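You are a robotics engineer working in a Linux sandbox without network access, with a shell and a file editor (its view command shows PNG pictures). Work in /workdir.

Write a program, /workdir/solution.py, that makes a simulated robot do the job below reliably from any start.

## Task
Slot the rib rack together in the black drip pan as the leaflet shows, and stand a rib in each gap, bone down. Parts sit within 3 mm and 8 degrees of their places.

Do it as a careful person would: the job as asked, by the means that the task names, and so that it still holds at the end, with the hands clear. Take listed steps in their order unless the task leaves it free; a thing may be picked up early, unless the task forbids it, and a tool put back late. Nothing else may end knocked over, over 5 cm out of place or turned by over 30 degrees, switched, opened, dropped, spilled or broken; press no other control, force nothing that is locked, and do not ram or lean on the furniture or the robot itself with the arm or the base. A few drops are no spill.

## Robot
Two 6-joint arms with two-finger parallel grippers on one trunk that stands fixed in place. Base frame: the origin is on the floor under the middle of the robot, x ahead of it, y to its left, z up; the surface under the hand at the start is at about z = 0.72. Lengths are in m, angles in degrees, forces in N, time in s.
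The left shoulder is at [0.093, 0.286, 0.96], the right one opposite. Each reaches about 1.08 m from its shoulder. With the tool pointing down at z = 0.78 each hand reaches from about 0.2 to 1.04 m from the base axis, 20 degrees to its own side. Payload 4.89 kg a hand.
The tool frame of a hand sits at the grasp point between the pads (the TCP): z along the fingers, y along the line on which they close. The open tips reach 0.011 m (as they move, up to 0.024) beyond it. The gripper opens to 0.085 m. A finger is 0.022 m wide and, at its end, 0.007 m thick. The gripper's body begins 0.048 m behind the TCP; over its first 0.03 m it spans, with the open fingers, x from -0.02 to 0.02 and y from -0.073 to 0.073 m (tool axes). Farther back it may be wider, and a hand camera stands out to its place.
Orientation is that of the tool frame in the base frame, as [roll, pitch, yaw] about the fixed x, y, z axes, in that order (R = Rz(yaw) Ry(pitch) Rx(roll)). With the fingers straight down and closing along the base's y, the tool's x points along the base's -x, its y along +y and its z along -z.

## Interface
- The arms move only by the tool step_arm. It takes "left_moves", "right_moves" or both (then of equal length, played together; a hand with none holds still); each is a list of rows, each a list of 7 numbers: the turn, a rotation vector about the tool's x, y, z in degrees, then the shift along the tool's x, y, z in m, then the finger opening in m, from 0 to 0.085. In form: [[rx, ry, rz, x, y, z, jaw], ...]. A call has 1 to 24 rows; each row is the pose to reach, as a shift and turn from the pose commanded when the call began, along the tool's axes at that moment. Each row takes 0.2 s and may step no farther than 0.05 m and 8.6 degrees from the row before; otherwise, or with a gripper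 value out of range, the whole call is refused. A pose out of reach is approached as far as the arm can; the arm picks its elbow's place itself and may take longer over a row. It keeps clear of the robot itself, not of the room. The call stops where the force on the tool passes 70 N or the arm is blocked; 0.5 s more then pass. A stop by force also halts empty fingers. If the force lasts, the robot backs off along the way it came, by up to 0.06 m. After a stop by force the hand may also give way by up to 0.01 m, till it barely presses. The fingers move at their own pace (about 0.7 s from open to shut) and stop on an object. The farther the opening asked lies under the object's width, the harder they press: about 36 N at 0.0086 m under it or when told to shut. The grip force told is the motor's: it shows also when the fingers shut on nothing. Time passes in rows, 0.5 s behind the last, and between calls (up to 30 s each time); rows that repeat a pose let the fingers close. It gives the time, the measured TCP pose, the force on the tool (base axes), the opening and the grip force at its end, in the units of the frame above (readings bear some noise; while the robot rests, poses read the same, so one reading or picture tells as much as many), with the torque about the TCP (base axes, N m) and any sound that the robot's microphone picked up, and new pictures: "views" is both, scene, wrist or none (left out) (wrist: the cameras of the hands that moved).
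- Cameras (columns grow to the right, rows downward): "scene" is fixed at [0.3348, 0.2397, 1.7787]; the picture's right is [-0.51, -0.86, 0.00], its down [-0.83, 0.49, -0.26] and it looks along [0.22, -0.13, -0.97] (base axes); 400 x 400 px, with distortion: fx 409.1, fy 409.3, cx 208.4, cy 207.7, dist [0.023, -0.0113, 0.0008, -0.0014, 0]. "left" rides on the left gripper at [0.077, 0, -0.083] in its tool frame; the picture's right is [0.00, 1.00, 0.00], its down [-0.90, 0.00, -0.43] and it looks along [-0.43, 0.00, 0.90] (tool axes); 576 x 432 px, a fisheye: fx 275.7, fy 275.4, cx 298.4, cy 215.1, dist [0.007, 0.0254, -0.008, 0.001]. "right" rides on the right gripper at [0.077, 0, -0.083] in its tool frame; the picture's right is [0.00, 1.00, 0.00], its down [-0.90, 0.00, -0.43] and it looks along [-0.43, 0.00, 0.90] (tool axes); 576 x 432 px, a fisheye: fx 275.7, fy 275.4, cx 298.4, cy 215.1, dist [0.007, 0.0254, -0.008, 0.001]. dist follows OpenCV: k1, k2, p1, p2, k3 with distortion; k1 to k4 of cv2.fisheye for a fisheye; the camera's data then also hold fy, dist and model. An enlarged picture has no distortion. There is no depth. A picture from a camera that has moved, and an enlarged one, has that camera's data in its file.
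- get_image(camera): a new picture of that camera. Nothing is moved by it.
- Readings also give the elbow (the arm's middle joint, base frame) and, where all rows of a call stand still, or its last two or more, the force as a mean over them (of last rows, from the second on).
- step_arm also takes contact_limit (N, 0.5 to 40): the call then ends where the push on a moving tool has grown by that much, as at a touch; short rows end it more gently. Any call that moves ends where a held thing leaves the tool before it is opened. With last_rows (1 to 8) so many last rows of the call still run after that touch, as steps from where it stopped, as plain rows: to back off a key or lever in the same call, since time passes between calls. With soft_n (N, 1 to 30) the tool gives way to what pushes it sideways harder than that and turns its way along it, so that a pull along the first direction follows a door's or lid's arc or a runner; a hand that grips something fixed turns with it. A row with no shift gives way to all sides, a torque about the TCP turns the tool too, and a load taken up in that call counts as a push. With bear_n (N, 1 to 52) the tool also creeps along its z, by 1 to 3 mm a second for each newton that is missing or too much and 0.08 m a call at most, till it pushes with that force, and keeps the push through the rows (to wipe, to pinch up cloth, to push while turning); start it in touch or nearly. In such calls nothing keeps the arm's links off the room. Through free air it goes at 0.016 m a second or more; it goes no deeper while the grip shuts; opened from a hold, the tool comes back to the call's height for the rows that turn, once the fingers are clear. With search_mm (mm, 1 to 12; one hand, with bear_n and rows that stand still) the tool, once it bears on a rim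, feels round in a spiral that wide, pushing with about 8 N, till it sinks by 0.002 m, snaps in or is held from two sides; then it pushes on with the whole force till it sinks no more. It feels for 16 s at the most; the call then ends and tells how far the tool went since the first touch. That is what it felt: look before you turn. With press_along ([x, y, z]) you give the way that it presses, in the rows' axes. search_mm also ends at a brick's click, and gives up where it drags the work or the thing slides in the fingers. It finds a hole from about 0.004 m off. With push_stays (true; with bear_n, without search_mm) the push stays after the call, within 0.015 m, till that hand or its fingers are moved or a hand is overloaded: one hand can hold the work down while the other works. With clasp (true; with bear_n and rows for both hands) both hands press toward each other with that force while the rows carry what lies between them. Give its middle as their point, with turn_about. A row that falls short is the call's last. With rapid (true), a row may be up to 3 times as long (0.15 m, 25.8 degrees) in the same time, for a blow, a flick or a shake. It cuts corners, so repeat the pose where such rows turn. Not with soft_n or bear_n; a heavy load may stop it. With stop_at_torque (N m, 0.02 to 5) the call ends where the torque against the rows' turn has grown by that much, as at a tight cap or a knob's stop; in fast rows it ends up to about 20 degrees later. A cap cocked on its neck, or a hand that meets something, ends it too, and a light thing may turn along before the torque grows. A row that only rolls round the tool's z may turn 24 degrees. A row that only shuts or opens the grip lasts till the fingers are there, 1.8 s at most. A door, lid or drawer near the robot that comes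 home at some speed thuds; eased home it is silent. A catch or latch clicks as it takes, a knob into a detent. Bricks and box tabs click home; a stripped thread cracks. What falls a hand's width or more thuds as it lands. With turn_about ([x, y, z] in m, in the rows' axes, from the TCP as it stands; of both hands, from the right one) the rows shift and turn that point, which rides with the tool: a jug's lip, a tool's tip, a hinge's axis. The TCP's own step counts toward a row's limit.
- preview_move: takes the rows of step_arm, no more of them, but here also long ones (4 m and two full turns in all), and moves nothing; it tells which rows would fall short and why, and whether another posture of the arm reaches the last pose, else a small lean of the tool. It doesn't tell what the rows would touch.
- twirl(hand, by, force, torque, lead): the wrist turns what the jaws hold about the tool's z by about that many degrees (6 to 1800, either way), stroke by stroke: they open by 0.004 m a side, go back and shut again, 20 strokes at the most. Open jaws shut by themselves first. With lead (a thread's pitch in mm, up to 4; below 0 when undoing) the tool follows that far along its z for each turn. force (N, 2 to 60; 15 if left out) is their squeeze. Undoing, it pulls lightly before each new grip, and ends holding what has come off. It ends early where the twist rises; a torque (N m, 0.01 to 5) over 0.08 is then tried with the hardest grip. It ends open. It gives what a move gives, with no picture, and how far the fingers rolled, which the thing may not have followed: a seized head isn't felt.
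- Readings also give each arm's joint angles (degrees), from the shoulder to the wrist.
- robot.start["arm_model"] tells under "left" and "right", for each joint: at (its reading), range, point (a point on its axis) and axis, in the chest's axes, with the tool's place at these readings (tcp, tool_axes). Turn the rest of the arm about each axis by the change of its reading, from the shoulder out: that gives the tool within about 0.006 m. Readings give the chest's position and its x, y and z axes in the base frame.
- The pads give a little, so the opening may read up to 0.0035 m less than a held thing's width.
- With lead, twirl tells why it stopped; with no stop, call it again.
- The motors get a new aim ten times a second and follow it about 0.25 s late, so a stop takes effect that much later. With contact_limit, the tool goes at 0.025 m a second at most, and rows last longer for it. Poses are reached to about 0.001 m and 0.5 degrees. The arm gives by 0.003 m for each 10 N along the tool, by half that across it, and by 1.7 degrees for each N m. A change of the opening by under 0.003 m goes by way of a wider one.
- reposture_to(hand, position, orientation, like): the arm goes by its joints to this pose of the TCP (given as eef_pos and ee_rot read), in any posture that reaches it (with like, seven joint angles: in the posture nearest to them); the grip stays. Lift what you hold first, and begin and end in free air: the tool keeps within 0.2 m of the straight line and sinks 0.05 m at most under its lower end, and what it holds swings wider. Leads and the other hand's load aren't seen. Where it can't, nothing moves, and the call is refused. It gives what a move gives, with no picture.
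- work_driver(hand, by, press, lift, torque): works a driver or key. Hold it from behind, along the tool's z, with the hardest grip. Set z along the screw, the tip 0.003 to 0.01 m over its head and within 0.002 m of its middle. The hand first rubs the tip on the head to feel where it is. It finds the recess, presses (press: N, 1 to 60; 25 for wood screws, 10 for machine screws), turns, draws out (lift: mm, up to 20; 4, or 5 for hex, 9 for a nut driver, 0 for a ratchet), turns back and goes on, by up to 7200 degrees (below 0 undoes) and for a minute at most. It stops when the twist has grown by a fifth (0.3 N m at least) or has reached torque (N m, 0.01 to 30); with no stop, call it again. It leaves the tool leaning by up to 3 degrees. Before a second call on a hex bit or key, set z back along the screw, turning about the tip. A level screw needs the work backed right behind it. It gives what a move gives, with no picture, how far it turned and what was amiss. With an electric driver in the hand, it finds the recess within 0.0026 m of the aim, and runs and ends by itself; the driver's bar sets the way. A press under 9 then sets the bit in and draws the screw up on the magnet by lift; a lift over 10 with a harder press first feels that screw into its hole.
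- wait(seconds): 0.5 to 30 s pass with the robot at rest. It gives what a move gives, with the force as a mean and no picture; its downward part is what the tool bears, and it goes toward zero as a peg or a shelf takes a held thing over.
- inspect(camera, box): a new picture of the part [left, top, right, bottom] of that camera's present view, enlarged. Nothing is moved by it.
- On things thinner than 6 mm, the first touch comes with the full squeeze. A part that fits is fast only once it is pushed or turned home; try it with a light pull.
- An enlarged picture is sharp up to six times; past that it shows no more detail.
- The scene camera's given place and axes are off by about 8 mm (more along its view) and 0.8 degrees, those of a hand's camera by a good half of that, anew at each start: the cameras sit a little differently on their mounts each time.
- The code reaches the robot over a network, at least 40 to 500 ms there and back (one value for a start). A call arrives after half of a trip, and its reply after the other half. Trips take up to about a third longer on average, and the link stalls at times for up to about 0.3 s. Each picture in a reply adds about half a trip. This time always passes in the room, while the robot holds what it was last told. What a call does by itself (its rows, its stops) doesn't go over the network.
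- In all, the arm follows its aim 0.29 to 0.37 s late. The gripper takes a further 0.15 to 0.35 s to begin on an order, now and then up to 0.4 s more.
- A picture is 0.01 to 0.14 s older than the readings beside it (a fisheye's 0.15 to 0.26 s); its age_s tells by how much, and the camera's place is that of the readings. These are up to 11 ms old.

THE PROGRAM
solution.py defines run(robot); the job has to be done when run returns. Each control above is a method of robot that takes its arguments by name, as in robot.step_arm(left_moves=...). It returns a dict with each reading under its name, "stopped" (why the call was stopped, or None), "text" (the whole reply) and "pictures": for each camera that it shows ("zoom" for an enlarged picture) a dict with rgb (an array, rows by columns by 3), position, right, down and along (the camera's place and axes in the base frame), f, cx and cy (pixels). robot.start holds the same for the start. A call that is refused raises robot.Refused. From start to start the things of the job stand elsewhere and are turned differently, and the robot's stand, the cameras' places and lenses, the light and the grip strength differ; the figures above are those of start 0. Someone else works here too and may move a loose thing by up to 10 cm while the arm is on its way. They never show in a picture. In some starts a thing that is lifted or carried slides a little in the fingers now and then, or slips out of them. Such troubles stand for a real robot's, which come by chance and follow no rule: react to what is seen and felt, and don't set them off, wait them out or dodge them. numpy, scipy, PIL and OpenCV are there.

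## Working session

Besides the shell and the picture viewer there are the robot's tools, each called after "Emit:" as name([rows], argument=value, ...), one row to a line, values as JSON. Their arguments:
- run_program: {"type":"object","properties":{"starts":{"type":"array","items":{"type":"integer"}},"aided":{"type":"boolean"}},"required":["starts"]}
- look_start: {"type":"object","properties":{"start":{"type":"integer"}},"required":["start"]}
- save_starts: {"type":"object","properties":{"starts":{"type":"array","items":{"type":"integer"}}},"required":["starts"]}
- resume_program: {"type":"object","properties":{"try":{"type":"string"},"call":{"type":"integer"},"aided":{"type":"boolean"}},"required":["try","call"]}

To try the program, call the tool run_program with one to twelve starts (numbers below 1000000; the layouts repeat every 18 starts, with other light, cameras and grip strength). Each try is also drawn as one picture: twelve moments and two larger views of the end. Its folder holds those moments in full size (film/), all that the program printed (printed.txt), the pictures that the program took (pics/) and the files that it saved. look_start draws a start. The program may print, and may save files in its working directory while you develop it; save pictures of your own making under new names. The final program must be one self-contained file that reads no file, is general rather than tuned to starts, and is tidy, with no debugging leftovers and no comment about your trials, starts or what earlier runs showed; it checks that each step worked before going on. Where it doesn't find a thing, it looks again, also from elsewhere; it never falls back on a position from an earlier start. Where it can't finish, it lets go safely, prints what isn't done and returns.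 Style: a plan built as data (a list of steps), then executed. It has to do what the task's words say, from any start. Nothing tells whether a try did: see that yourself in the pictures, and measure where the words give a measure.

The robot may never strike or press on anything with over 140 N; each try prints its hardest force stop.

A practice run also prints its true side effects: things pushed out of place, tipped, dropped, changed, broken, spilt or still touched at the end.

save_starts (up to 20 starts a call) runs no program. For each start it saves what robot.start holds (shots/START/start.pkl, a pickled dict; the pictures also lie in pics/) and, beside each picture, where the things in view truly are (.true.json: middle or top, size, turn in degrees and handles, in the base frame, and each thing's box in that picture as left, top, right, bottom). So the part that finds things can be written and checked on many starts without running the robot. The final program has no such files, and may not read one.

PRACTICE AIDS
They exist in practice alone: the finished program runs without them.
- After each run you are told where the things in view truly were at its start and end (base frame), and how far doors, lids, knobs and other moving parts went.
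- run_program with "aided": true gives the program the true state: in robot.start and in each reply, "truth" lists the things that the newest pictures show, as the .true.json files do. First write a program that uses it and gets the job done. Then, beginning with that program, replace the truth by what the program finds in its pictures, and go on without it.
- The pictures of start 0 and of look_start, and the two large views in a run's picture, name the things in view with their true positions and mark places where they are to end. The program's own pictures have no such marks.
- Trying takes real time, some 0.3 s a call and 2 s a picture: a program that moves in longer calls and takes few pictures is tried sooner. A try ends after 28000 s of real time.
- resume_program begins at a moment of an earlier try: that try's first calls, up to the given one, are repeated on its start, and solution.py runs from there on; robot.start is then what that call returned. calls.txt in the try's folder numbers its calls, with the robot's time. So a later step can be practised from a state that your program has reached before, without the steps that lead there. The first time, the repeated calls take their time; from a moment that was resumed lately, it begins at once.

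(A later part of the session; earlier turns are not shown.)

Emit:
run_program(starts=[175,182,176,148,153,184,185,186,187,188], aided=true)

```text
start 175: the program ran to its end; ended at 309 s after 149 calls; force stops 0; side effects: none; picture: runs/026_start175/film.png
truly, at the start (base frame, m): long slotted rail middle [0.766, 0.103, 0.746], turned 8.0 degrees; long slotted rail middle [0.761, 0.137, 0.746], turned 8.0 degrees; divider plate middle [0.681, 0.161, 0.76], turned 8.0 degrees; divider plate middle [0.831, 0.183, 0.76], turned 8.0 degrees; divider plate middle [0.676, 0.196, 0.76], turned 8.0 degrees; divider plate middle [0.826, 0.218, 0.76], turned 8.0 degrees; divider plate middle [0.671, 0.23, 0.76], turned 8.0 degrees; rubbed beef rib middle [0.614, -0.406, 0.75], turned -87.0 degrees; rubbed beef rib middle [0.684, -0.404, 0.75], turned -92.0 degrees; rubbed beef rib middle [0.754, -0.403, 0.75], turned -88.0 degrees; rubbed beef rib middle [0.824, -0.401, 0.75], turned -91.0 degrees; white rib tray middle [0.719, -0.404, 0.727], turned -89.0 degrees; black drip pan middle [0.71, -0.107, 0.732], turned -90.0 degrees; glaze cup middle [0.63, -0.546, 0.735], turned -90.0 degrees; slaw cup middle [0.75, -0.546, 0.735], turned -90.0 degrees; grooved plate stand middle [0.756, 0.172, 0.73], turned -82.0 degrees
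truly, at the end (base frame, m): long slotted rail middle [0.745, -0.106, 0.742], turned -90.0 degrees; long slotted rail middle [0.761, 0.138, 0.746], turned 8.0 degrees; divider plate middle [0.681, 0.161, 0.76], turned 8.0 degrees; divider plate middle [0.831, 0.183, 0.76], turned 8.0 degrees; divider plate middle [0.676, 0.196, 0.76], turned 8.0 degrees; divider plate middle [0.826, 0.218, 0.76], turned 8.0 degrees; divider plate middle [0.671, 0.23, 0.76], turned 8.0 degrees; rubbed beef rib middle [0.614, -0.406, 0.75], turned -87.0 degrees; rubbed beef rib middle [0.684, -0.404, 0.75], turned -92.0 degrees; rubbed beef rib middle [0.754, -0.403, 0.75], turned -88.0 degrees; rubbed beef rib middle [0.824, -0.401, 0.75], turned -91.0 degrees; glaze cup middle [0.63, -0.546, 0.735], turned -90.0 degrees; brown takeaway box left lid wing middle [0.577, -0.743, 0.721], turned to 0.0 degrees (shut 90.0, open 0.0); brown takeaway box lid flap middle [0.69, -0.643, 0.721], turned to 0.0 degrees (shut 90.0, open 0.0)
truly, parts that move: brown takeaway box lid flap turns from 90 (shut) to 0 (open) degrees: 0 at the start, 0 to 0 on the way, 0 at the end; brown takeaway box left lid wing turns from 90 (shut) to 0 (open) degrees: 0 at the start, 0 to 0 on the way, 0 at the end
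Stopped: the pan is not to be seen. Not done: rail 2 in its clips; divider 1 across the rails; divider 2 across the rails; divider 3 across the rails; divider 4 across the rails; divider 5 across the rails; hands clear.

start 182: the program ran to its end; ended at 1495 s after 626 calls; force stops 0; side effects: none; picture: runs/026_start182/film.png
truly, at the start (base frame, m): long slotted rail middle [0.775, 0.209, 0.746], turned 6.0 degrees; long slotted rail middle [0.772, 0.244, 0.746], turned 6.0 degrees; divider plate middle [0.692, 0.271, 0.76], turned 6.0 degrees; divider plate middle [0.844, 0.287, 0.76], turned 6.0 degrees; divider plate middle [0.689, 0.306, 0.76], turned 6.0 degrees; divider plate middle [0.84, 0.321, 0.76], turned 6.0 degrees; divider plate middle [0.685, 0.341, 0.76], turned 6.0 degrees; rubbed beef rib middle [0.569, -0.327, 0.746], turned -85.0 degrees; rubbed beef rib middle [0.727, -0.294, 0.75], turned -96.0 degrees; rubbed beef rib middle [0.946, -0.226, 0.746], turned -90.0 degrees; rubbed beef rib middle [0.867, -0.302, 0.75], turned -95.0 degrees; grooved plate stand middle [0.768, 0.279, 0.73], turned -84.0 degrees; white rib tray middle [0.762, -0.296, 0.727], turned -93.0 degrees; glaze cup middle [0.68, -0.446, 0.735], turned -90.0 degrees
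truly, at the end (base frame, m): long slotted rail middle [0.723, 0.0, 0.746], turned -85.0 degrees; long slotted rail middle [0.795, -0.008, 0.742], turned -90.0 degrees; divider plate middle [0.692, 0.271, 0.76], turned 6.0 degrees; divider plate middle [0.844, 0.287, 0.76], turned 6.0 degrees; divider plate middle [0.689, 0.306, 0.76], turned 6.0 degrees; divider plate middle [0.84, 0.321, 0.76], turned 6.0 degrees; divider plate middle [0.685, 0.341, 0.76], turned 6.0 degrees; rubbed beef rib middle [0.569, -0.327, 0.746], turned -85.0 degrees; rubbed beef rib middle [0.727, -0.294, 0.75], turned -96.0 degrees; rubbed beef rib middle [0.946, -0.226, 0.746], turned -90.0 degrees; rubbed beef rib middle [0.867, -0.302, 0.75], turned -95.0 degrees; brown takeaway box left lid wing middle [0.627, -0.643, 0.721], turned to 0.0 degrees (shut 90.0, open 0.0); glaze cup middle [0.68, -0.446, 0.735], turned -90.0 degrees; brown takeaway box left back ear middle [0.617, -0.755, 0.721], turned to 0.0 degrees (shut 90.0, open 0.0)
truly, parts that move: brown takeaway box lid flap turns from 90 (shut) to 0 (open) degrees: 0 at the start, 0 to 0 on the way, 0 at the end; brown takeaway box left lid wing turns from 90 (shut) to 0 (open) degrees: 0 at the start, 0 to 0 on the way, 0 at the end; brown takeaway box left back ear turns from 90 (shut) to 0 (open) degrees: 0 at the start, 0 to 0 on the way, 0 at the end
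Stopped: a rail could not be fitted. Not done: rail 2 in its clips; divider 1 across the rails; divider 2 across the rails; divider 3 across the rails; divider 4 across the rails; divider 5 across the rails; hands clear.

start 176: the program ran to its end; ended at 553 s after 304 calls; force stops 0; side effects: none; picture: runs/026_start176/film.png
truly, at the start (base frame, m): long slotted rail middle [0.706, 0.202, 0.746], turned -4.0 degrees; long slotted rail middle [0.709, 0.237, 0.746], turned -4.0 degrees; divider plate middle [0.635, 0.277, 0.76], turned -4.0 degrees; divider plate middle [0.787, 0.266, 0.76], turned -4.0 degrees; divider plate middle [0.638, 0.312, 0.76], turned -4.0 degrees; divider plate middle [0.79, 0.301, 0.76], turned -4.0 degrees; divider plate middle [0.641, 0.347, 0.76], turned -4.0 degrees; rubbed beef rib middle [0.627, -0.296, 0.75], turned -88.0 degrees; rubbed beef rib middle [0.77, -0.302, 0.75], turned 23.0 degrees; rubbed beef rib middle [0.929, 0.049, 0.746], turned 73.0 degrees; rubbed beef rib middle [0.959, -0.281, 0.746], turned 109.0 degrees; grooved plate stand middle [0.711, 0.271, 0.73], turned -94.0 degrees; white rib tray middle [0.732, -0.296, 0.727], turned -90.0 degrees; glaze cup middle [0.68, -0.446, 0.735], turned -90.0 degrees; black drip pan middle [0.76, -0.007, 0.732], turned -90.0 degrees; slaw cup middle [0.8, -0.446, 0.735], turned -90.0 degrees
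truly, at the end (base frame, m): long slotted rail middle [0.795, -0.006, 0.742], turned 90.0 degrees; long slotted rail middle [0.725, -0.006, 0.742], turned -90.0 degrees; divider plate middle [0.76, 0.104, 0.762], turned 0.0 degrees; divider plate middle [0.76, 0.049, 0.762], turned 0.0 degrees; divider plate middle [0.759, -0.006, 0.762], turned 0.0 degrees; divider plate middle [0.759, -0.116, 0.762], turned 0.0 degrees; divider plate middle [0.76, -0.061, 0.762], turned 0.0 degrees; rubbed beef rib middle [0.627, -0.296, 0.75], turned -88.0 degrees; rubbed beef rib middle [0.77, -0.302, 0.75], turned 23.0 degrees; rubbed beef rib middle [0.929, 0.049, 0.746], turned 73.0 degrees; rubbed beef rib middle [0.959, -0.281, 0.746], turned 109.0 degrees; brown takeaway box left lid wing middle [0.627, -0.643, 0.721], turned to 0.0 degrees (shut 90.0, open 0.0); glaze cup middle [0.68, -0.446, 0.735], turned -90.0 degrees; brown takeaway box left back ear middle [0.617, -0.755, 0.721], turned to 0.0 degrees (shut 90.0, open 0.0)
truly, parts that move: brown takeaway box lid flap turns from 90 (shut) to 0 (open) degrees: 0 at the start, 0 to 0 on the way, 0 at the end; brown takeaway box left lid wing turns from 90 (shut) to 0 (open) degrees: 0 at the start, 0 to 0 on the way, 0 at the end; brown takeaway box left back ear turns from 90 (shut) to 0 (open) degrees: 0 at the start, 0 to 0 on the way, 0 at the end

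start 148: the program ran to its end; ended at 742 s after 399 calls; force stops 0; side effects: none; picture: runs/026_start148/film.png
truly, at the start (base frame, m): long slotted rail middle [0.711, 0.153, 0.746], turned -3.0 degrees; long slotted rail middle [0.713, 0.188, 0.746], turned -3.0 degrees; divider plate middle [0.639, 0.227, 0.76], turned -3.0 degrees; divider plate middle [0.791, 0.218, 0.76], turned -3.0 degrees; divider plate middle [0.641, 0.262, 0.76], turned -3.0 degrees; divider plate middle [0.793, 0.253, 0.76], turned -3.0 degrees; divider plate middle [0.643, 0.297, 0.76], turned -3.0 degrees; rubbed beef rib middle [0.605, -0.036, 0.746], turned 85.0 degrees; rubbed beef rib middle [0.951, -0.276, 0.746], turned 131.0 degrees; rubbed beef rib middle [0.783, -0.352, 0.75], turned -87.0 degrees; rubbed beef rib middle [0.853, -0.35, 0.75], turned -90.0 degrees; grooved plate stand middle [0.715, 0.223, 0.73], turned -93.0 degrees; white rib tray middle [0.748, -0.353, 0.727], turned -88.0 degrees; black drip pan middle [0.76, -0.057, 0.732], turned -90.0 degrees; glaze cup middle [0.68, -0.496, 0.735], turned -90.0 degrees
truly, at the end (base frame, m): long slotted rail middle [0.796, -0.057, 0.742], turned -90.0 degrees; long slotted rail middle [0.725, -0.057, 0.742], turned -90.0 degrees; divider plate middle [0.76, 0.053, 0.762], turned 0.0 degrees; divider plate middle [0.761, -0.001, 0.762], turned 0.0 degrees; divider plate middle [0.76, -0.056, 0.762], turned 0.0 degrees; divider plate middle [0.761, -0.111, 0.762], turned 0.0 degrees; divider plate middle [0.761, -0.167, 0.762], turned 0.0 degrees; rubbed beef rib middle [0.761, 0.027, 0.786], turned 0.0 degrees; rubbed beef rib middle [0.761, -0.14, 0.786], turned -180.0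 degrees; rubbed beef rib middle [0.761, -0.029, 0.786], turned 0.0 degrees; rubbed beef rib middle [0.76, -0.084, 0.786], turned 0.0 degrees; glaze cup middle [0.68, -0.496, 0.735], turned -90.0 degrees; brown takeaway box left lid wing middle [0.627, -0.693, 0.721], turned to 0.0 degrees (shut 90.0, open 0.0)
truly, parts that move: brown takeaway box lid flap turns from 90 (shut) to 0 (open) degrees: 0 at the start, 0 to 0 on the way, 0 at the end; brown takeaway box left lid wing turns from 90 (shut) to 0 (open) degrees: 0 at the start, 0 to 0 on the way, 0 at the end

start 153: the program ran to its end; ended at 739 s after 381 calls; force stops 0; side effects: none; picture: runs/026_start153/film.png
truly, at the start (base frame, m): long slotted rail middle [0.722, -0.011, 0.746], turned 2.0 degrees; long slotted rail middle [0.721, 0.024, 0.746], turned 2.0 degrees; divider plate middle [0.643, 0.055, 0.76], turned 2.0 degrees; divider plate middle [0.795, 0.062, 0.76], turned 2.0 degrees; divider plate middle [0.642, 0.09, 0.76], turned 2.0 degrees; divider plate middle [0.794, 0.097, 0.76], turned 2.0 degrees; divider plate middle [0.64, 0.125, 0.76], turned 2.0 degrees; rubbed beef rib middle [0.626, -0.498, 0.75], turned -87.0 degrees; rubbed beef rib middle [0.589, -0.25, 0.746], turned -76.0 degrees; rubbed beef rib middle [0.721, -0.477, 0.75], turned -72.0 degrees; rubbed beef rib middle [0.946, -0.381, 0.746], turned 96.0 degrees; grooved plate stand middle [0.719, 0.059, 0.73], turned -88.0 degrees; black drip pan middle [0.76, -0.207, 0.732], turned -90.0 degrees; white rib tray middle [0.731, -0.497, 0.727], turned -89.0 degrees
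truly, at the end (base frame, m): long slotted rail middle [0.795, -0.206, 0.742], turned -90.0 degrees; long slotted rail middle [0.725, -0.207, 0.742], turned 90.0 degrees; divider plate middle [0.76, -0.096, 0.762], turned 0.0 degrees; divider plate middle [0.76, -0.151, 0.762], turned 0.0 degrees; divider plate middle [0.76, -0.207, 0.762], turned 0.0 degrees; divider plate middle [0.761, -0.261, 0.762], turned 0.0 degrees; divider plate middle [0.761, -0.317, 0.762], turned 0.0 degrees; rubbed beef rib middle [0.759, -0.289, 0.786], turned 0.0 degrees; rubbed beef rib middle [0.76, -0.179, 0.786], turned -2.0 degrees; rubbed beef rib middle [0.76, -0.123, 0.786], turned 0.0 degrees; rubbed beef rib middle [0.759, -0.234, 0.786], turned -180.0 degrees; glaze cup middle [0.68, -0.646, 0.735], turned -90.0 degrees
truly, parts that move: brown takeaway box lid flap turns from 90 (shut) to 0 (open) degrees: 0 at the start, 0 to 0 on the way, 0 at the end; brown takeaway box left lid wing turns from 90 (shut) to 0 (open) degrees: 0 at the start, 0 to 0 on the way, 0 at the end

start 184: the program ran to its end; ended at 968 s after 492 calls; force stops 0; side effects: none; picture: runs/026_start184/film.png
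truly, at the start (base frame, m): long slotted rail middle [0.711, 0.153, 0.746], turned -3.0 degrees; long slotted rail middle [0.713, 0.188, 0.746], turned -3.0 degrees; divider plate middle [0.639, 0.227, 0.76], turned -3.0 degrees; divider plate middle [0.791, 0.218, 0.76], turned -3.0 degrees; divider plate middle [0.641, 0.262, 0.76], turned -3.0 degrees; divider plate middle [0.793, 0.253, 0.76], turned -3.0 degrees; divider plate middle [0.643, 0.297, 0.76], turned -3.0 degrees; rubbed beef rib middle [0.605, -0.036, 0.746], turned 85.0 degrees; rubbed beef rib middle [0.951, -0.276, 0.746], turned 131.0 degrees; rubbed beef rib middle [0.783, -0.352, 0.75], turned -87.0 degrees; rubbed beef rib middle [0.853, -0.35, 0.75], turned -90.0 degrees; grooved plate stand middle [0.715, 0.223, 0.73], turned -93.0 degrees; white rib tray middle [0.748, -0.353, 0.727], turned -88.0 degrees; glaze cup middle [0.68, -0.496, 0.735], turned -90.0 degrees; slaw cup middle [0.8, -0.496, 0.735], turned -90.0 degrees; black drip pan middle [0.76, -0.057, 0.732], turned -90.0 degrees
truly, at the end (base frame, m): long slotted rail middle [0.796, -0.057, 0.742], turned 90.0 degrees; long slotted rail middle [0.725, -0.057, 0.742], turned 90.0 degrees; divider plate middle [0.76, 0.053, 0.762], turned 0.0 degrees; divider plate middle [0.76, -0.002, 0.762], turned 0.0 degrees; divider plate middle [0.741, -0.049, 0.754], turned 0.0 degrees; divider plate middle [0.793, 0.253, 0.76], turned -3.0 degrees; divider plate middle [0.643, 0.297, 0.76], turned -3.0 degrees; rubbed beef rib middle [0.605, -0.036, 0.746], turned 85.0 degrees; rubbed beef rib middle [0.951, -0.276, 0.746], turned 131.0 degrees; rubbed beef rib middle [0.783, -0.352, 0.75], turned -87.0 degrees; rubbed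 beef rib middle [0.853, -0.35, 0.75], turned -90.0 degrees; glaze cup middle [0.68, -0.496, 0.735], turned -90.0 degrees; brown takeaway box left lid wing middle [0.627, -0.693, 0.721], turned to 0.0 degrees (shut 90.0, open 0.0)
truly, parts that move: brown takeaway box lid flap turns from 90 (shut) to 0 (open) degrees: 0 at the start, 0 to 0 on the way, 0 at the end; brown takeaway box left lid wing turns from 90 (shut) to 0 (open) degrees: 0 at the start, 0 to 0 on the way, 0 at the end
Stopped: a divider could not be fitted. Not done: divider 3 across the rails; divider 4 across the rails; divider 5 across the rails; a close look at the ribs; a rib in gap 1; a rib in gap 2; a rib in gap 3; a rib in gap 4; the last look at the ribs; hands clear.

start 185: the program ran to its end; ended at 983 s after 531 calls; force stops 0; side effects: none; picture: runs/026_start185/film.png
truly, at the start (base frame, m): long slotted rail middle [0.754, 0.141, 0.746], turned 1.0 degrees; long slotted rail middle [0.753, 0.176, 0.746], turned 1.0 degrees; divider plate middle [0.677, 0.21, 0.76], turned 1.0 degrees; divider plate middle [0.829, 0.213, 0.76], turned 1.0 degrees; divider plate middle [0.676, 0.245, 0.76], turned 1.0 degrees; divider plate middle [0.828, 0.248, 0.76], turned 1.0 degrees; divider plate middle [0.675, 0.28, 0.76], turned 1.0 degrees; rubbed beef rib middle [0.668, -0.338, 0.75], turned -85.0 degrees; rubbed beef rib middle [1.002, -0.261, 0.746], turned 125.0 degrees; rubbed beef rib middle [0.772, -0.349, 0.75], turned -87.0 degrees; rubbed beef rib middle [0.842, -0.346, 0.75], turned -90.0 degrees; grooved plate stand middle [0.753, 0.211, 0.73], turned -89.0 degrees; white rib tray middle [0.737, -0.35, 0.727], turned -88.0 degrees;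 glaze cup middle [0.68, -0.496, 0.735], turned -90.0 degrees; slaw cup middle [0.8, -0.496, 0.735], turned -90.0 degrees; black drip pan middle [0.76, -0.057, 0.732], turned -90.0 degrees
truly, at the end (base frame, m): long slotted rail middle [0.795, -0.056, 0.742], turned 90.0 degrees; long slotted rail middle [0.725, -0.055, 0.742], turned 90.0 degrees; divider plate middle [0.761, 0.054, 0.762], turned 0.0 degrees; divider plate middle [0.761, 0.0, 0.762], turned 0.0 degrees; divider plate middle [0.761, -0.055, 0.762], turned 0.0 degrees; divider plate middle [0.76, -0.11, 0.762], turned 0.0 degrees; divider plate middle [0.76, -0.166, 0.762], turned 0.0 degrees; rubbed beef rib middle [0.761, 0.028, 0.786], turned 0.0 degrees; rubbed beef rib middle [0.76, -0.084, 0.786], turned 180.0 degrees; rubbed beef rib middle [0.762, -0.029, 0.786], turned 0.0 degrees; rubbed beef rib middle [0.761, -0.139, 0.786], turned -180.0 degrees; glaze cup middle [0.68, -0.496, 0.735], turned -90.0 degrees; brown takeaway box left lid wing middle [0.627, -0.693, 0.721], turned to 0.0 degrees (shut 90.0, open 0.0)
truly, parts that move: brown takeaway box lid flap turns from 90 (shut) to 0 (open) degrees: 0 at the start, 0 to 0 on the way, 0 at the end; brown takeaway box left lid wing turns from 90 (shut) to 0 (open) degrees: 0 at the start, 0 to 0 on the way, 0 at the end

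start 186: the program ran to its end; ended at 837 s after 405 calls; force stops 0; side effects: none; picture: runs/026_start186/film.png
truly, at the start (base frame, m): long slotted rail middle [0.734, 0.185, 0.746], turned 2.0 degrees; long slotted rail middle [0.733, 0.22, 0.746], turned 2.0 degrees; divider plate middle [0.655, 0.252, 0.76], turned 2.0 degrees; divider plate middle [0.807, 0.258, 0.76], turned 2.0 degrees; divider plate middle [0.654, 0.287, 0.76], turned 2.0 degrees; divider plate middle [0.806, 0.293, 0.76], turned 2.0 degrees; divider plate middle [0.653, 0.322, 0.76], turned 2.0 degrees; rubbed beef rib middle [0.617, -0.289, 0.75], turned -87.0 degrees; rubbed beef rib middle [0.687, -0.288, 0.75], turned -92.0 degrees; rubbed beef rib middle [0.757, -0.287, 0.75], turned -88.0 degrees; rubbed beef rib middle [0.944, -0.115, 0.746], turned 68.0 degrees; grooved plate stand middle [0.731, 0.255, 0.73], turned -88.0 degrees; white rib tray middle [0.722, -0.288, 0.727], turned -89.0 degrees; glaze cup middle [0.68, -0.446, 0.735], turned -90.0 degrees; black drip pan middle [0.76, -0.007, 0.732], turned -90.0 degrees
truly, at the end (base frame, m): long slotted rail middle [0.795, -0.006, 0.742], turned -90.0 degrees; long slotted rail middle [0.725, -0.007, 0.742], turned -90.0 degrees; divider plate middle [0.759, 0.104, 0.762], turned 0.0 degrees; divider plate middle [0.759, 0.049, 0.762], turned 0.0 degrees; divider plate middle [0.76, -0.007, 0.762], turned 0.0 degrees; divider plate middle [0.76, -0.062, 0.762], turned 0.0 degrees; divider plate middle [0.759, -0.116, 0.762], turned 0.0 degrees; rubbed beef rib middle [0.76, 0.077, 0.786], turned 0.0 degrees; rubbed beef rib middle [0.76, -0.035, 0.786], turned 180.0 degrees; rubbed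 beef rib middle [0.76, 0.02, 0.786], turned 0.0 degrees; rubbed beef rib middle [0.761, -0.09, 0.786], turned 0.0 degrees; brown takeaway box left lid wing middle [0.627, -0.643, 0.721], turned to 0.0 degrees (shut 90.0, open 0.0); glaze cup middle [0.68, -0.446, 0.735], turned -90.0 degrees; brown takeaway box left back ear middle [0.617, -0.755, 0.721], turned to 0.0 degrees (shut 90.0, open 0.0)
truly, parts that move: brown takeaway box lid flap turns from 90 (shut) to 0 (open) degrees: 0 at the start, 0 to 0 on the way, 0 at the end; brown takeaway box left lid wing turns from 90 (shut) to 0 (open) degrees: 0 at the start, 0 to 0 on the way, 0 at the end; brown takeaway box left back ear turns from 90 (shut) to 0 (open) degrees: 0 at the start, 0 to 0 on the way, 0 at the end

start 187: the program ran to its end; ended at 710 s after 365 calls; force stops 0; side effects: none; picture: runs/026_start187/film.png
truly, at the start (base frame, m): long slotted rail middle [0.713, 0.29, 0.746], turned 1.0 degrees; long slotted rail middle [0.713, 0.325, 0.746], turned 1.0 degrees; divider plate middle [0.636, 0.359, 0.76], turned 1.0 degrees; divider plate middle [0.788, 0.362, 0.76], turned 1.0 degrees; divider plate middle [0.635, 0.394, 0.76], turned 1.0 degrees; divider plate middle [0.787, 0.397, 0.76], turned 1.0 degrees; divider plate middle [0.635, 0.429, 0.76], turned 1.0 degrees; rubbed beef rib middle [0.677, -0.202, 0.75], turned -87.0 degrees; rubbed beef rib middle [0.747, -0.201, 0.75], turned -92.0 degrees; rubbed beef rib middle [0.817, -0.2, 0.75], turned -88.0 degrees; rubbed beef rib middle [0.911, -0.208, 0.75], turned -85.0 degrees; grooved plate stand middle [0.712, 0.36, 0.73], turned -89.0 degrees; black drip pan middle [0.76, 0.093, 0.732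], turned -90.0 degrees; white rib tray middle [0.782, -0.201, 0.727], turned -89.0 degrees; glaze cup middle [0.68, -0.346, 0.735], turned -90.0 degrees
truly, at the end (base frame, m): 
truly, parts that move: brown takeaway box lid flap turns from 90 (shut) to 0 (open) degrees: 0 at the start, 0 to 0 on the way, 0 at the end; brown takeaway box left lid wing turns from 90 (shut) to 0 (open) degrees: 0 at the start, 0 to 0 on the way, 0 at the end; brown takeaway box left back ear turns from 90 (shut) to 0 (open) degrees: 0 at the start, 0 to 0 on the way, 0 at the end; brown takeaway box left side turns from 90 (shut) to 0 (open) degrees: 0 at the start, 0 to 0 on the way, 0 at the end; brown takeaway box lid turns from 90 (shut) to 0 (open) degrees: 0 at the start, 0 to 0 on the way, 0 at the end
Stopped: the left hand's way is blocked. Not done: a rib in gap 4; the last look at the ribs; hands clear.

start 188: the program ran to its end; ended at 707 s after 380 calls; force stops 0; side effects: none; picture: runs/026_start188/film.png
truly, at the start (base frame, m): long slotted rail middle [0.711, 0.203, 0.746], turned 0.0 degrees; long slotted rail middle [0.71, 0.238, 0.746], turned 0.0 degrees; divider plate middle [0.634, 0.273, 0.76], turned 0.0 degrees; divider plate middle [0.786, 0.273, 0.76], turned 0.0 degrees; divider plate middle [0.634, 0.308, 0.76], turned 0.0 degrees; divider plate middle [0.786, 0.308, 0.76], turned 0.0 degrees; divider plate middle [0.634, 0.343, 0.76], turned 0.0 degrees; rubbed beef rib middle [0.61, -0.293, 0.75], turned -89.0 degrees; rubbed beef rib middle [0.68, -0.294, 0.75], turned -94.0 degrees; rubbed beef rib middle [0.75, -0.296, 0.75], turned -90.0 degrees; rubbed beef rib middle [0.922, -0.288, 0.746], turned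 -100.0 degrees; grooved plate stand middle [0.71, 0.273, 0.73], turned -90.0 degrees; white rib tray middle [0.715, -0.295, 0.727], turned -91.0 degrees; black drip pan middle [0.76, -0.007, 0.732], turned -90.0 degrees
truly, at the end (base frame, m): long slotted rail middle [0.795, -0.007, 0.742], turned 90.0 degrees; long slotted rail middle [0.725, -0.007, 0.742], turned -90.0 degrees; divider plate middle [0.76, 0.103, 0.762], turned 0.0 degrees; divider plate middle [0.76, 0.048, 0.762], turned 0.0 degrees; divider plate middle [0.761, -0.007, 0.762], turned 0.0 degrees; divider plate middle [0.761, -0.117, 0.762], turned 0.0 degrees; divider plate middle [0.761, -0.062, 0.762], turned 0.0 degrees; rubbed beef rib middle [0.761, -0.034, 0.786], turned 0.0 degrees; rubbed beef rib middle [0.762, 0.02, 0.786], turned 180.0 degrees; rubbed beef rib middle [0.76, -0.09, 0.786], turned 0.0 degrees; rubbed beef rib middle [0.761, 0.077, 0.786], turned -180.0 degrees; brown takeaway box left lid wing middle [0.627, -0.643, 0.721], turned to 0.0 degrees (shut 90.0, open 0.0); glaze cup middle [0.68, -0.446, 0.735], turned -90.0 degrees; brown takeaway box left back ear middle [0.617, -0.755, 0.721], turned to 0.0 degrees (shut 90.0, open 0.0)
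truly, parts that move: brown takeaway box lid flap turns from 90 (shut) to 0 (open) degrees: 0 at the start, 0 to 0 on the way, 0 at the end; brown takeaway box left lid wing turns from 90 (shut) to 0 (open) degrees: 0 at the start, 0 to 0 on the way, 0 at the end; brown takeaway box left back ear turns from 90 (shut) to 0 (open) degrees: 0 at the start, 0 to 0 on the way, 0 at the end; brown takeaway box lid turns from 90 (shut) to 0 (open) degrees: 0 at the start, 0 to 0 on the way, 0 at the end
```

```bash
cd /workdir; ls; ls src dev; wc -l src/*.py; python3 dev/brief.py '026_*' | head -150
```

```text
dev
pics
runs
shots
solution.py
src
start0
tab.py
dev:
a1.py
a2.py
base.py
brief.py
build.py
cases.py
collect.py
drops.py
ds.py
e1.py
e10.py
e11.py
e12.py
e13.py
e14.py
e15.py
e2.py
e3.py
e4.py
e5.py
e6.py
e7.py
e8.py
e9.py
ev.py
fake.py
fb.py
lg.py
mini.py
mont.py
off.py
off2.py
off3.py
offline.py
pl.py
prog.py
rand.py
randmix.py
randplate.py
randrib.py
rb.py
reach.py
shrub.py
slip.py
spy.py
stub.py
t.py
t2.py

src:
00_head.py
10_geometry.py
20_camera.py
30_arm.py
40_calibration.py
41_fitting.py
42_pan.py
43_plates.py
44_ribs.py
45_fallen.py
50_moves.py
55_looking.py
57_grips.py
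60_handling.py
65_job.py
70_plan.py
    68 src/00_head.py
   112 src/10_geometry.py
   128 src/20_camera.py
   148 src/30_arm.py
    70 src/40_calibration.py
   145 src/41_fitting.py
    56 src/42_pan.py
    90 src/43_plates.py
   124 src/44_ribs.py
   174 src/45_fallen.py
   108 src/50_moves.py
   202 src/55_looking.py
   193 src/57_grips.py
   196 src/60_handling.py
   207 src/65_job.py
    37 src/70_plan.py
  2058 total
026_start148 raL raR diR w4 diR diR diR diR lr4 lr4 riR riR SLIP-rib@240 lower:Dropped(@240 lr4/97 hand_over@268 riR riR riR SLIP-rib@309 lower:Dropped(@309 lr4 riR riR riR
026_start153 raR raR diR diR diR diR diR lr4 lr4 lr4 riR riR SLIP-rib@261 lower:Dropped(@261 lr4 riR riR SLIP-rib@297 lower:Dropped(@297 lr4/170 riR set_down@322 lr4/91 hand_over@349 riL lr4
026_start175 raR SLIP-rail@46 lower:Dropped(@46 ff=82/0.80 g(0,1) hand_over@90 raL raR locate_pan:Trouble(@140 check_pan:Trouble(@140 lower:Trouble(@140 set_down@146
026_start176 raL SLIP-rail@45 lower:Dropped(@45 ff=0/0.67 g(0,1) raL raL diR SLIP-divider@133 lower:Dropped(@133 ff=90/0.77 g(0,1) hand_over@178 diR diR diL diL shove@272 g(0,0) diR
026_start182 raL ff=113/0.34 g(0,0) raL SLIP-rail@97 lower:Dropped(@97 ff=36/0.38 g(0,1) raN@131 ff=94/0.41 ff=100/0.35 ff=110/0.37 g(0,1) raN@213 ff=36/0.38 ff=36/0.36 g(0,1) raN@271 ff=36/0.38 ff=82/0.34 ff=35/0.36 ff=103/0.34 ff=96/0.39 ff=92/0.34 ff=144/0.74 g(0,1) ff=144/0.73 g(0,1) ff=93/0.40 ff=36/0.35 g(0,1) raN@487 ff=144/0.72 g(0,1) ff=36/0.39 ff=36/0.35 ff=36/0.36 g(0,1) raN@593 ff=6/0.44 g(0,1)
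026_start184 raR raR diR diR diR SLIP-divider@145 lower:Dropped(@145 ff=90/0.80 g(0,1) diN@180 diN@190 shove@197 ff=91/0.41 ff=92/0.34 ff=104/0.31 ff=106/0.37 ff=43/0.38 ff=90/0.75 g(0,1) diN@321 diN@331 shove@337 ff=90/0.72 g(0,1) diN@371 diN@381 shove@387 ff=51/0.32 ff=89/0.34 ff=103/0.32 ff=102/0.36 ff=94/0.32 ff=90/0.76 g(0,1)
026_start185 raL raR diR w3 diR SLIP-divider@152 lower:Dropped(@152 ff=0/0.61 g(0,1) diR diR diR diR w4 lr4 lr4 riR riR riR SLIP-rib@345 lower:Dropped(@345 lr4/142 riR set_down@370 lr4/140 riR shove@408 lr4/136 hand_over@436 riL riL riR riR
026_start186 raL raL diR diR diR diR SLIP-divider@174 lower:Dropped(@174 ff=2/0.65 g(0,1) diL diL lr4 lr4 lr4 riR riR riR riR SLIP-rib@333 lower:Dropped(@333 lr4/42 shove@349 lr4/41 shove@365 lr4 riR
026_start187 raL raL diL diL diL diL SLIP-divider@170 lower:Dropped(@170 ff=1/0.65 g(0,1) diL diL lr4 lr4 riL riR SLIP-rib@293 lower:Dropped(@293 lr4/180 riR riR riL !!353:stopped in row 3 (left hand):  !!355:stopped in row 2 (left hand):  set_down:Trouble(@356 set_down@362
026_start188 raL raL diR SLIP-divider@91 lower:Dropped(@91 ff=9/0.64 g(0,1) diR diR diR diL shove@211 g(0,0) diL lr4 lr4 lr4 riR riR riR riR SLIP-rib@327 lower:Dropped(@327 lr4/107 hand_over@355 riR
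```

```bash
cd /workdir; cat src/00_head.py src/10_geometry.py src/20_camera.py src/30_arm.py
```

```text
"""Slots the rib rack together in the drip pan and stands a rib in each gap.

The job is the list PLAN at the end of this file. Everything is found with the two hand cameras,
which are first calibrated against the still scene. A pose is a 4 x 4 matrix in the base frame;
a thing's own frame sits at its middle, with x along its length and z up.
"""
from contextlib import suppress
from dataclasses import dataclass
from functools import cache, cached_property
from itertools import combinations, product

import cv2
import numpy as np
from scipy.optimize import least_squares
from scipy.spatial.transform import Rotation

TABLE = 0.72
UP = np.array([0.0, 0.0, 1.0])

# Length, thickness and height of the things.
SIZE = {
    "pan": (0.19, 0.31, 0.024),
    "stand": (0.29, 0.174, 0.021),
    "rail": (0.27, 0.003, 0.036),
    "divider": (0.12, 0.003, 0.064),
    "rib": (0.144, 0.038, 0.052),
    "bone": (0.012, 0.026, 0.018),
    "leaflet": (0.44, 0.08, 0.28),
    "floor": (0.19, 0.31, 0.004),
    "long rim": (0.01, 0.31, 0.024),
    "short rim": (0.19, 0.01, 0.024),
    "clip": (0.016, 0.022, 0.02),
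    "rack": (0.13, 0.29, 0.2),
    "gripper": (0.04, 0.146, 0.174),
}
BEARERS = ("stand", "floor", "long rim", "short rim", "clip")
LEAFLET_LEAN = 20
ROUNDING = {"rib": 0.009}
CHAMFER = {"rail": 0.0, "divider": 0.016}
# Height of a part's foot over the table where it belongs, its way down from where it may first touch,
# and from where it has least play.
SEAT_FOOT = {"rail": 0.004, "divider": 0.010, "rib": 0.040}
ENTRY = {"rail": 0.018, "divider": 0.030, "rib": 0.034}
NARROWS = {"rail": 0.018, "divider": 0.014, "rib": 0.0}
GROOVES = (-0.07, -0.035, 0.0, 0.035, 0.07)
GROOVE_FOOT = 0.008


class Trouble(Exception):
    """A step cannot be finished."""


@dataclass(eq=False)
class Thing:
    kind: str
    pose: np.ndarray
    fumbles: int = 0

    @property
    def size(self):
        return np.array(SIZE[self.kind])

    @property
    def place(self):
        return self.pose[:3, 3]

    def at(self, pose):
        return Thing(self.kind, pose)
# ---------------------------------------------------------------- geometry

def shift(x=0.0, y=0.0, z=0.0):
    pose = np.eye(4)
    pose[:3, 3] = x, y, z
    return pose


def turn(axis, degrees):
    i, j = {"x": (1, 2), "y": (2, 0), "z": (0, 1)}[axis]
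    c, s = np.cos(np.radians(degrees)), np.sin(np.radians(degrees))
    pose = np.eye(4)
    pose[i, i], pose[i, j], pose[j, i], pose[j, j] = c, -s, s, c
    return pose


def twist(vector):
    """The pose made of a shift (m) and a rotation vector (radians)."""
    pose = shift(*vector[:3])
    pose[:3, :3] = Rotation.from_rotvec(vector[3:]).as_matrix()
    return pose


def untwist(pose):
    return np.r_[pose[:3, 3], Rotation.from_matrix(pose[:3, :3]).as_rotvec()]


def inverse(pose):
    return np.linalg.inv(pose)


def carry(pose, points):
    return np.asarray(points, float) @ pose[:3, :3].T + pose[:3, 3]


def unit(vectors):
    return vectors / np.maximum(np.linalg.norm(vectors, axis=-1, keepdims=True), 1e-12)


def raised(pose, height):
    return shift(z=height) @ pose


def moved(pose, way):
    return shift(*way) @ pose


def sweep(pose, way):
    """Poses close together on a straight way."""
    return [moved(pose, share * way) for share in np.linspace(0, 1, int(np.linalg.norm(way) / 0.003) + 2)]


def heading(pose):
    """The yaw of a thing or a tool, read from its y axis."""
    return np.degrees(np.arctan2(-pose[0, 1], pose[1, 1]))


def levelled(pose):
    """The level pose at the same place whose x axis heads the same way."""
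    return shift(*pose[:3, 3]) @ turn("z", np.degrees(np.arctan2(pose[1, 0], pose[0, 0])))


def tilt(pose, axis=2):
    """The angle between one of a pose's axes and straight up."""
    return np.degrees(np.arccos(np.clip(pose[2, axis], -1, 1)))


def apart(a, b):
    """Distance and angle between two poses."""
    change = untwist(inverse(a) @ b)
    return np.linalg.norm(change[:3]), np.degrees(np.linalg.norm(change[3:]))


def downward(yaw=0.0, pitch=0.0, roll=0.0):
    """A tool that points down; pitch leans its tips toward +x, roll toward +y."""
    return turn("z", yaw) @ turn("x", roll) @ turn("y", 180 - pitch)


def between(a, b, share):
    """A pose on the way from a to b; the yaw never passes through the robot's own direction."""
    yaw_a, yaw_b = heading(a), heading(b)
    lean_a, lean_b = (turn("z", -yaw_a) @ a)[:3, :3], (turn("z", -yaw_b) @ b)[:3, :3]
    change = Rotation.from_matrix(lean_a.T @ lean_b).as_rotvec()
    pose = shift(*(a[:3, 3] + share * (b[:3, 3] - a[:3, 3])))
    pose[:3, :3] = (turn("z", yaw_a + share * (yaw_b - yaw_a))[:3, :3] @ lean_a
                    @ Rotation.from_rotvec(share * change).as_matrix())
    return pose


def nearest_on(path, pose):
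    """The pose on a path that lies nearest to this one."""
    stops = [between(a, b, share) for a, b in zip(path, path[1:]) for share in np.linspace(0, 1, 13)]
    return min(stops, key=lambda stop: np.linalg.norm(stop[:3, 3] - pose[:3, 3]))


def box_distance(points, thing):
    """Signed distance of points from a thing's bounding box."""
    radius = ROUNDING.get(thing.kind, 0.0)
    beyond = np.abs(carry(inverse(thing.pose), points)) - thing.size / 2 + radius
    return np.linalg.norm(np.maximum(beyond, 0), axis=-1) + np.minimum(beyond.max(axis=-1), 0) - radius


def half_height(thing):
    return np.abs(thing.pose[2, :3]) @ thing.size / 2


def lattice(*ranges):
    return np.array(list(product(*ranges)), float)


def body_points(thing):
    return carry(thing.pose, thing.size * lattice(np.linspace(-0.5, 0.5, 41), (-0.4, 0.4), np.linspace(-0.45, 0.45, 9)))
# ---------------------------------------------------------------- pictures

def pixel_values(image, pixels):
    flat = np.clip(pixels, -9, 9999).astype(np.float32).reshape(-1, 2)
    padded = np.resize(flat, (len(flat) // 1024 + 1, 1024, 2))
    values = cv2.remap(image, padded, None, cv2.INTER_LINEAR).reshape(-1, *image.shape[2:])
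    return values[:len(flat)].reshape(pixels.shape[:-1] + image.shape[2:])


def ramp(values, low, high):
    return np.clip((values - low) / (high - low), 0, 1)


class View:
    """A hand camera's picture, placed with that hand's present calibration."""

    def __init__(self, hand, picture, tool, opening):
        self.hand, self.tool, self.opening = hand, tool, opening
        self.rgb = np.asarray(picture["rgb"], np.uint8)
        self.focal = np.array([picture["f"], picture.get("fy", picture["f"])])
        self.centre = np.array([picture["cx"], picture["cy"]])
        self.fisheye = picture["dist"] if picture.get("model") == "fisheye" else None
        given = shift(*picture["position"])
        given[:3, :3] = Rotation.from_matrix(
            np.column_stack([picture["right"], picture["down"], picture["along"]])).as_matrix()
        self.given = given

    @property
    def pose(self):
        return self.given @ self.hand.mount

    @property
    def eye(self):
        return self.pose[:3, 3]

    def spread(self, angle):
        k, square = self.fisheye, angle * angle
        return angle * (1 + square * (k[0] + square * (k[1] + square * (k[2] + square * k[3]))))

    def project(self, points):
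        local = carry(inverse(self.pose), points)
        side, depth = local[..., :2], local[..., 2:]
        if self.fisheye is None:
            return self.centre + self.focal * side / np.maximum(depth, 1e-6)
        radius = np.maximum(np.linalg.norm(side, axis=-1, keepdims=True), 1e-9)
        angle = np.minimum(np.arctan2(radius, depth), 1.6)
        return self.centre + self.focal * side / radius * self.spread(angle)

    @cached_property
    def open_area(self):
        """1 where the picture shows the room, 0 on the gripper and outside the lens's circle."""
        mask = np.zeros(self.rgb.shape[:2], np.uint8)
        if self.fisheye is None:
            mask[:] = 1
        else:
            cv2.circle(mask, tuple(int(c) for c in self.centre), int(1.1 * self.focal[0]), 1, -1)
        for piece in gripper_pieces(self.opening):
            corners = cv2.convexHull(self.project(carry(self.tool, piece)).astype(np.float32))
            cv2.fillConvexPoly(mask, np.clip(corners, -4000, 4000).astype(np.int32), 0)
        mask[:1], mask[-1:], mask[:, :1], mask[:, -1:] = 0, 0, 0, 0
        return cv2.erode(mask, np.ones((7, 7), np.uint8)).astype(np.float32)

    @cached_property
    def colour(self):
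        return cv2.GaussianBlur(self.rgb.astype(np.float32), (0, 0), 0.7)

    @cached_property
    def lightness(self):
        """Brightness, with 1 for the usual brightness of the room."""
        grey = self.colour.max(axis=2)
        return grey / float(np.percentile(grey[self.open_area > 0], 65))

    @cached_property
    def redness(self):
        red, green, blue = np.moveaxis(self.colour, 2, 0)
        return (red - np.maximum(green, blue)) / (red + 12)

    @cached_property
    def meatiness(self):
        return ramp(self.redness, 0.32, 0.48)

    @cached_property
    def darkness(self):
        return 1 - ramp(self.lightness, 0.38, 0.6)

    @cached_property
    def woodiness(self):
        red, green, blue = np.moveaxis(self.colour, 2, 0)
        yellow = (np.minimum(red, green) - blue) / (green + 12)
        return ramp(yellow, 0.16, 0.4) * ramp(self.redness, 0.02, 0.1) * (1 - ramp(self.redness, 0.38, 0.48))

    @cached_property
    def sheen(self):
        """High on bare metal that mirrors the sky, lower on wood, leaves and the pan."""
        return np.log(self.colour[..., 2] + 10) - 0.6 * np.log(self.colour[..., 0] + 10)

    @cached_property
    def shade(self):
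        """Colour on a scale on which an edge shows as well in the shade as in the light."""
        return np.log(self.colour + 25)

    @cached_property
    def slopes(self):
        """The products of the picture's slopes to the right and downward."""
        right, down = (cv2.Sobel(self.shade, -1, k, 1 - k, scale=0.125) for k in (1, 0))
        products = np.dstack([(right * right).sum(2), (right * down).sum(2), (down * down).sum(2)])
        return cv2.GaussianBlur(products, (0, 0), 0.8)

    def edges(self, points, directions):
        """How clearly the picture shows an edge through each point along its direction, and if the point is in view."""
        pixels = self.project(points)
        x, y = np.moveaxis(unit(self.project(points + 0.001 * directions) - pixels), -1, 0)
        xx, xy, yy = np.moveaxis(pixel_values(self.slopes, pixels), -1, 0)
        along = xx * x * x + 2 * xy * x * y + yy * y * y
        return np.tanh(np.sqrt(np.maximum(xx + yy - 6 * along, 0)) / 0.07), pixel_values(self.open_area, pixels)

    def sample(self, image, points):
        """The values of an image of this view at places in the room."""
        return pixel_values(image, self.project(points))

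    def bearings(self, pixels):
        """Unit rays of a fisheye's pixels, in the camera's own axes."""
        side = (pixels - self.centre) / self.focal
        radius = np.maximum(np.linalg.norm(side, axis=-1, keepdims=True), 1e-9)
        angle = radius.copy()
        for _ in range(12):
            angle += radius - self.spread(angle)
        return np.concatenate([side / radius * np.sin(angle), np.cos(angle)], axis=-1)
# ---------------------------------------------------------------- arms

PARKED = {"left": shift(0.36, 0.38, 1.05) @ downward(), "right": shift(0.42, -0.55, 1.05) @ downward()}
FINGER_TIP = 0.024
CAMERA = np.array([0.077, 0.0, -0.083])


def tip_reach(opening):
    """How far the finger tips stand out beyond the TCP at this opening."""
    return FINGER_TIP - 0.057 * (1 - np.sqrt(1 - ((opening / 2 - 0.005) / 0.057) ** 2))


@cache
def hand_points(opening, sink=0.0):
    """Points on the fingers, knuckles, body and camera, in the tool frame; all but the tips lower by `sink`."""
    tip, half = tip_reach(opening), opening / 2
    across = (-0.011, -0.0055, 0.0, 0.0055, 0.011)
    one_side = np.vstack([
        lattice(across, half + np.array([0.001, 0.0035, 0.0065]), [tip]),
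        lattice(across, half + np.array([0.0065, 0.013]), tip - np.array([0.0065, 0.015, 0.025])),
        lattice(np.linspace(-0.019, 0.019, 5), half + np.array([0.012, 0.019, 0.026, 0.032]), [tip - 0.046]),
        lattice((-0.02, 0.0, 0.02), (0.02, 0.04, 0.06, min(0.073, 0.062 + half / 3)), (-0.05, -0.075)),
    ])
    camera = CAMERA + lattice((-0.02, 0.0, 0.02), (-0.018, 0.0, 0.018), (-0.02, 0.02))
    flange = lattice((-0.03, 0.03), (-0.03, 0.03), (-0.11, -0.15))
    return np.minimum(np.vstack([one_side, one_side * [1, -1, 1], camera, flange]) + (0, 0, sink), (1, 1, tip))


def gripper_pieces(opening):
    """Convex pieces that together cover what a hand's camera sees of its gripper."""
    tip, half = tip_reach(opening), opening / 2
    finger = lattice((-0.012, 0.012), half + np.array([-0.001, 0.008]), (tip + 0.001, tip - 0.04))
    back = lattice((-0.012, 0.012), half + np.array([0.0, 0.014]), (tip - 0.007, tip - 0.04))
    knuckle = lattice((-0.018, 0.018), half + np.array([-0.002, 0.032]), (tip - 0.042, tip - 0.055))
    links = lattice((-0.02, 0.02), (0.008, 0.07), (-0.07, -0.09))
    side = [np.vstack([finger, back]), np.vstack([back[1::2], knuckle]), np.vstack([knuckle, links])]
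    return side + [piece * [1, -1, 1] for piece in side] + [lattice((0, 0.036), (-0.04, 0, 0.04), (-0.069, -0.09))]


class Hand:
    """One arm with its gripper and camera. `aim` is the pose that it was last told."""

    STRETCH = 0.803

    def __init__(self, robot, side):
        self.robot, self.side = robot, side
        self.outward = 1 if side == "left" else -1
        model = robot.start["arm_model"][side]
        self.base = np.array(model["point"][0]) + robot.start["chest position"]
        self.reply = robot.start
        self.aim, self.readings = self.measured, 1
        self.jaw = min(self.width, 0.085)
        self.mount = np.eye(4)
        self.load = self.held = None

    @property
    def measured(self):
        pose = shift(*self.reply[self.side + "_eef_pos"])
        pose[:3, :3] = Rotation.from_euler("xyz", self.reply[self.side + "_ee_rot"], degrees=True).as_matrix()
        return pose

    @property
    def width(self):
        return self.reply[self.side + "_width"]

    @property
    def force(self):
        return np.array(self.reply[self.side + "_force"])

    @property
    def parked(self):
        return apart(self.aim, PARKED[self.side])[0] < 0.02

    def span(self, thing):
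        """How wide a thing is between the pads."""
        return thing.size[np.abs(self.held[:3, 1]).argmax()]

    def holds(self, thing):
        return abs(self.width - self.span(thing)) < (0.0018 if self.span(thing) < 0.01 else 0.007)

    def limb(self, tool):
        """Elbow, first wrist joint and sideways axis of the arm, and how far it is stretched."""
        wrist = tool[:3, 3] - 0.242 * tool[:3, 2]
        x, y, _ = wrist - self.base
        angle = np.arctan2(y, x) + self.outward * np.arcsin(min(1.0, 0.134 / np.hypot(x, y)))
        side = np.array([-np.sin(angle), np.cos(angle), 0.0])
        joint = wrist - 0.1 * unit(np.cross(tool[:3, 2], side)) + 0.134 * self.outward * side
        stretch = np.linalg.norm(joint - self.base)
        line = (joint - self.base) / stretch
        along = (0.425 ** 2 - 0.392 ** 2 + stretch ** 2) / (2 * stretch)
        rise = np.sqrt(max(0.425 ** 2 - along ** 2, 0.0))
        elbow = self.base + along * line + rise * unit(UP - line[2] * line)
        return elbow, joint, self.outward * side, stretch

    def reaches(self, tool):
        return self.limb(tool)[3] < self.STRETCH

    def play(self, poses, **options):
        """Runs through poses, one a row. Returns why the arm stopped, or None."""
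        for first in range(0, len(poses), 24):
            part, back = poses[first:first + 24], inverse(self.aim)
            changes = [untwist(back @ pose) for pose in part]
            rows = [[*map(float, np.degrees(c[3:])), *map(float, c[:3]), float(self.jaw)] for c in changes]
            self.reply = self.robot.step_arm(**{self.side + "_moves": rows}, **options)
            stopped = self.reply["stopped"] or ("out of reach" if "out of reach" in self.reply["text"] else None)
            if stopped:
                on_line = "row's line" in stopped
                self.aim = nearest_on([self.aim] + part, self.measured) if on_line else self.measured
                self.readings = 1 if on_line else 0
                return stopped
            # The aim is not told after a stop, so it is averaged from the readings that follow.
            self.readings = min(self.readings + 1, 8)
            error = untwist(inverse(part[-1]) @ self.measured)
            loaded = np.linalg.norm(self.force) > 4.5
            self.aim = part[-1] @ twist(error * (0 if loaded else 1 / self.readings))
        return None

    def move(self, *goals, step=0.04, settle=0, **options):
        """Moves through the goals in straight lines, then rests for `settle` rows."""
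        poses, last = [], self.aim
        for goal in goals:
            distance, angle = apart(last, goal)
            angle = max(angle, abs(heading(goal) - heading(last)))
            count = int(np.ceil(max(distance / step, angle / 6.5, 1)))
            poses += [between(last, goal, k / count) for k in range(1, count + 1)]
            last = goal
        return self.play(poses + [last] * settle, **options)

    def trimmed(self, goal):
        """What to aim at so that the tool comes to a goal nearby, given how far it is off its aim now."""
        return goal @ inverse(self.measured) @ self.aim

    def bear_down(self, width):
        """Bears down lightly; with a width (mm), it also feels round in a spiral till the held part sinks."""
        down = [float(part) for part in -self.aim[2, :3]]
        search = dict(search_mm=width) if width else {}
        self.play([self.aim] * (2 if width else 10), bear_n=8, press_along=down, **search)
        self.aim, self.readings = self.measured, 0

    def set_jaw(self, opening):
        self.jaw = opening
        return self.play([self.aim])

    def view(self, reply, name):
        return View(self, reply["pictures"][name], self.measured, self.width)

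    def look(self):
        return self.view(self.robot.get_image(camera=self.side), self.side)
```

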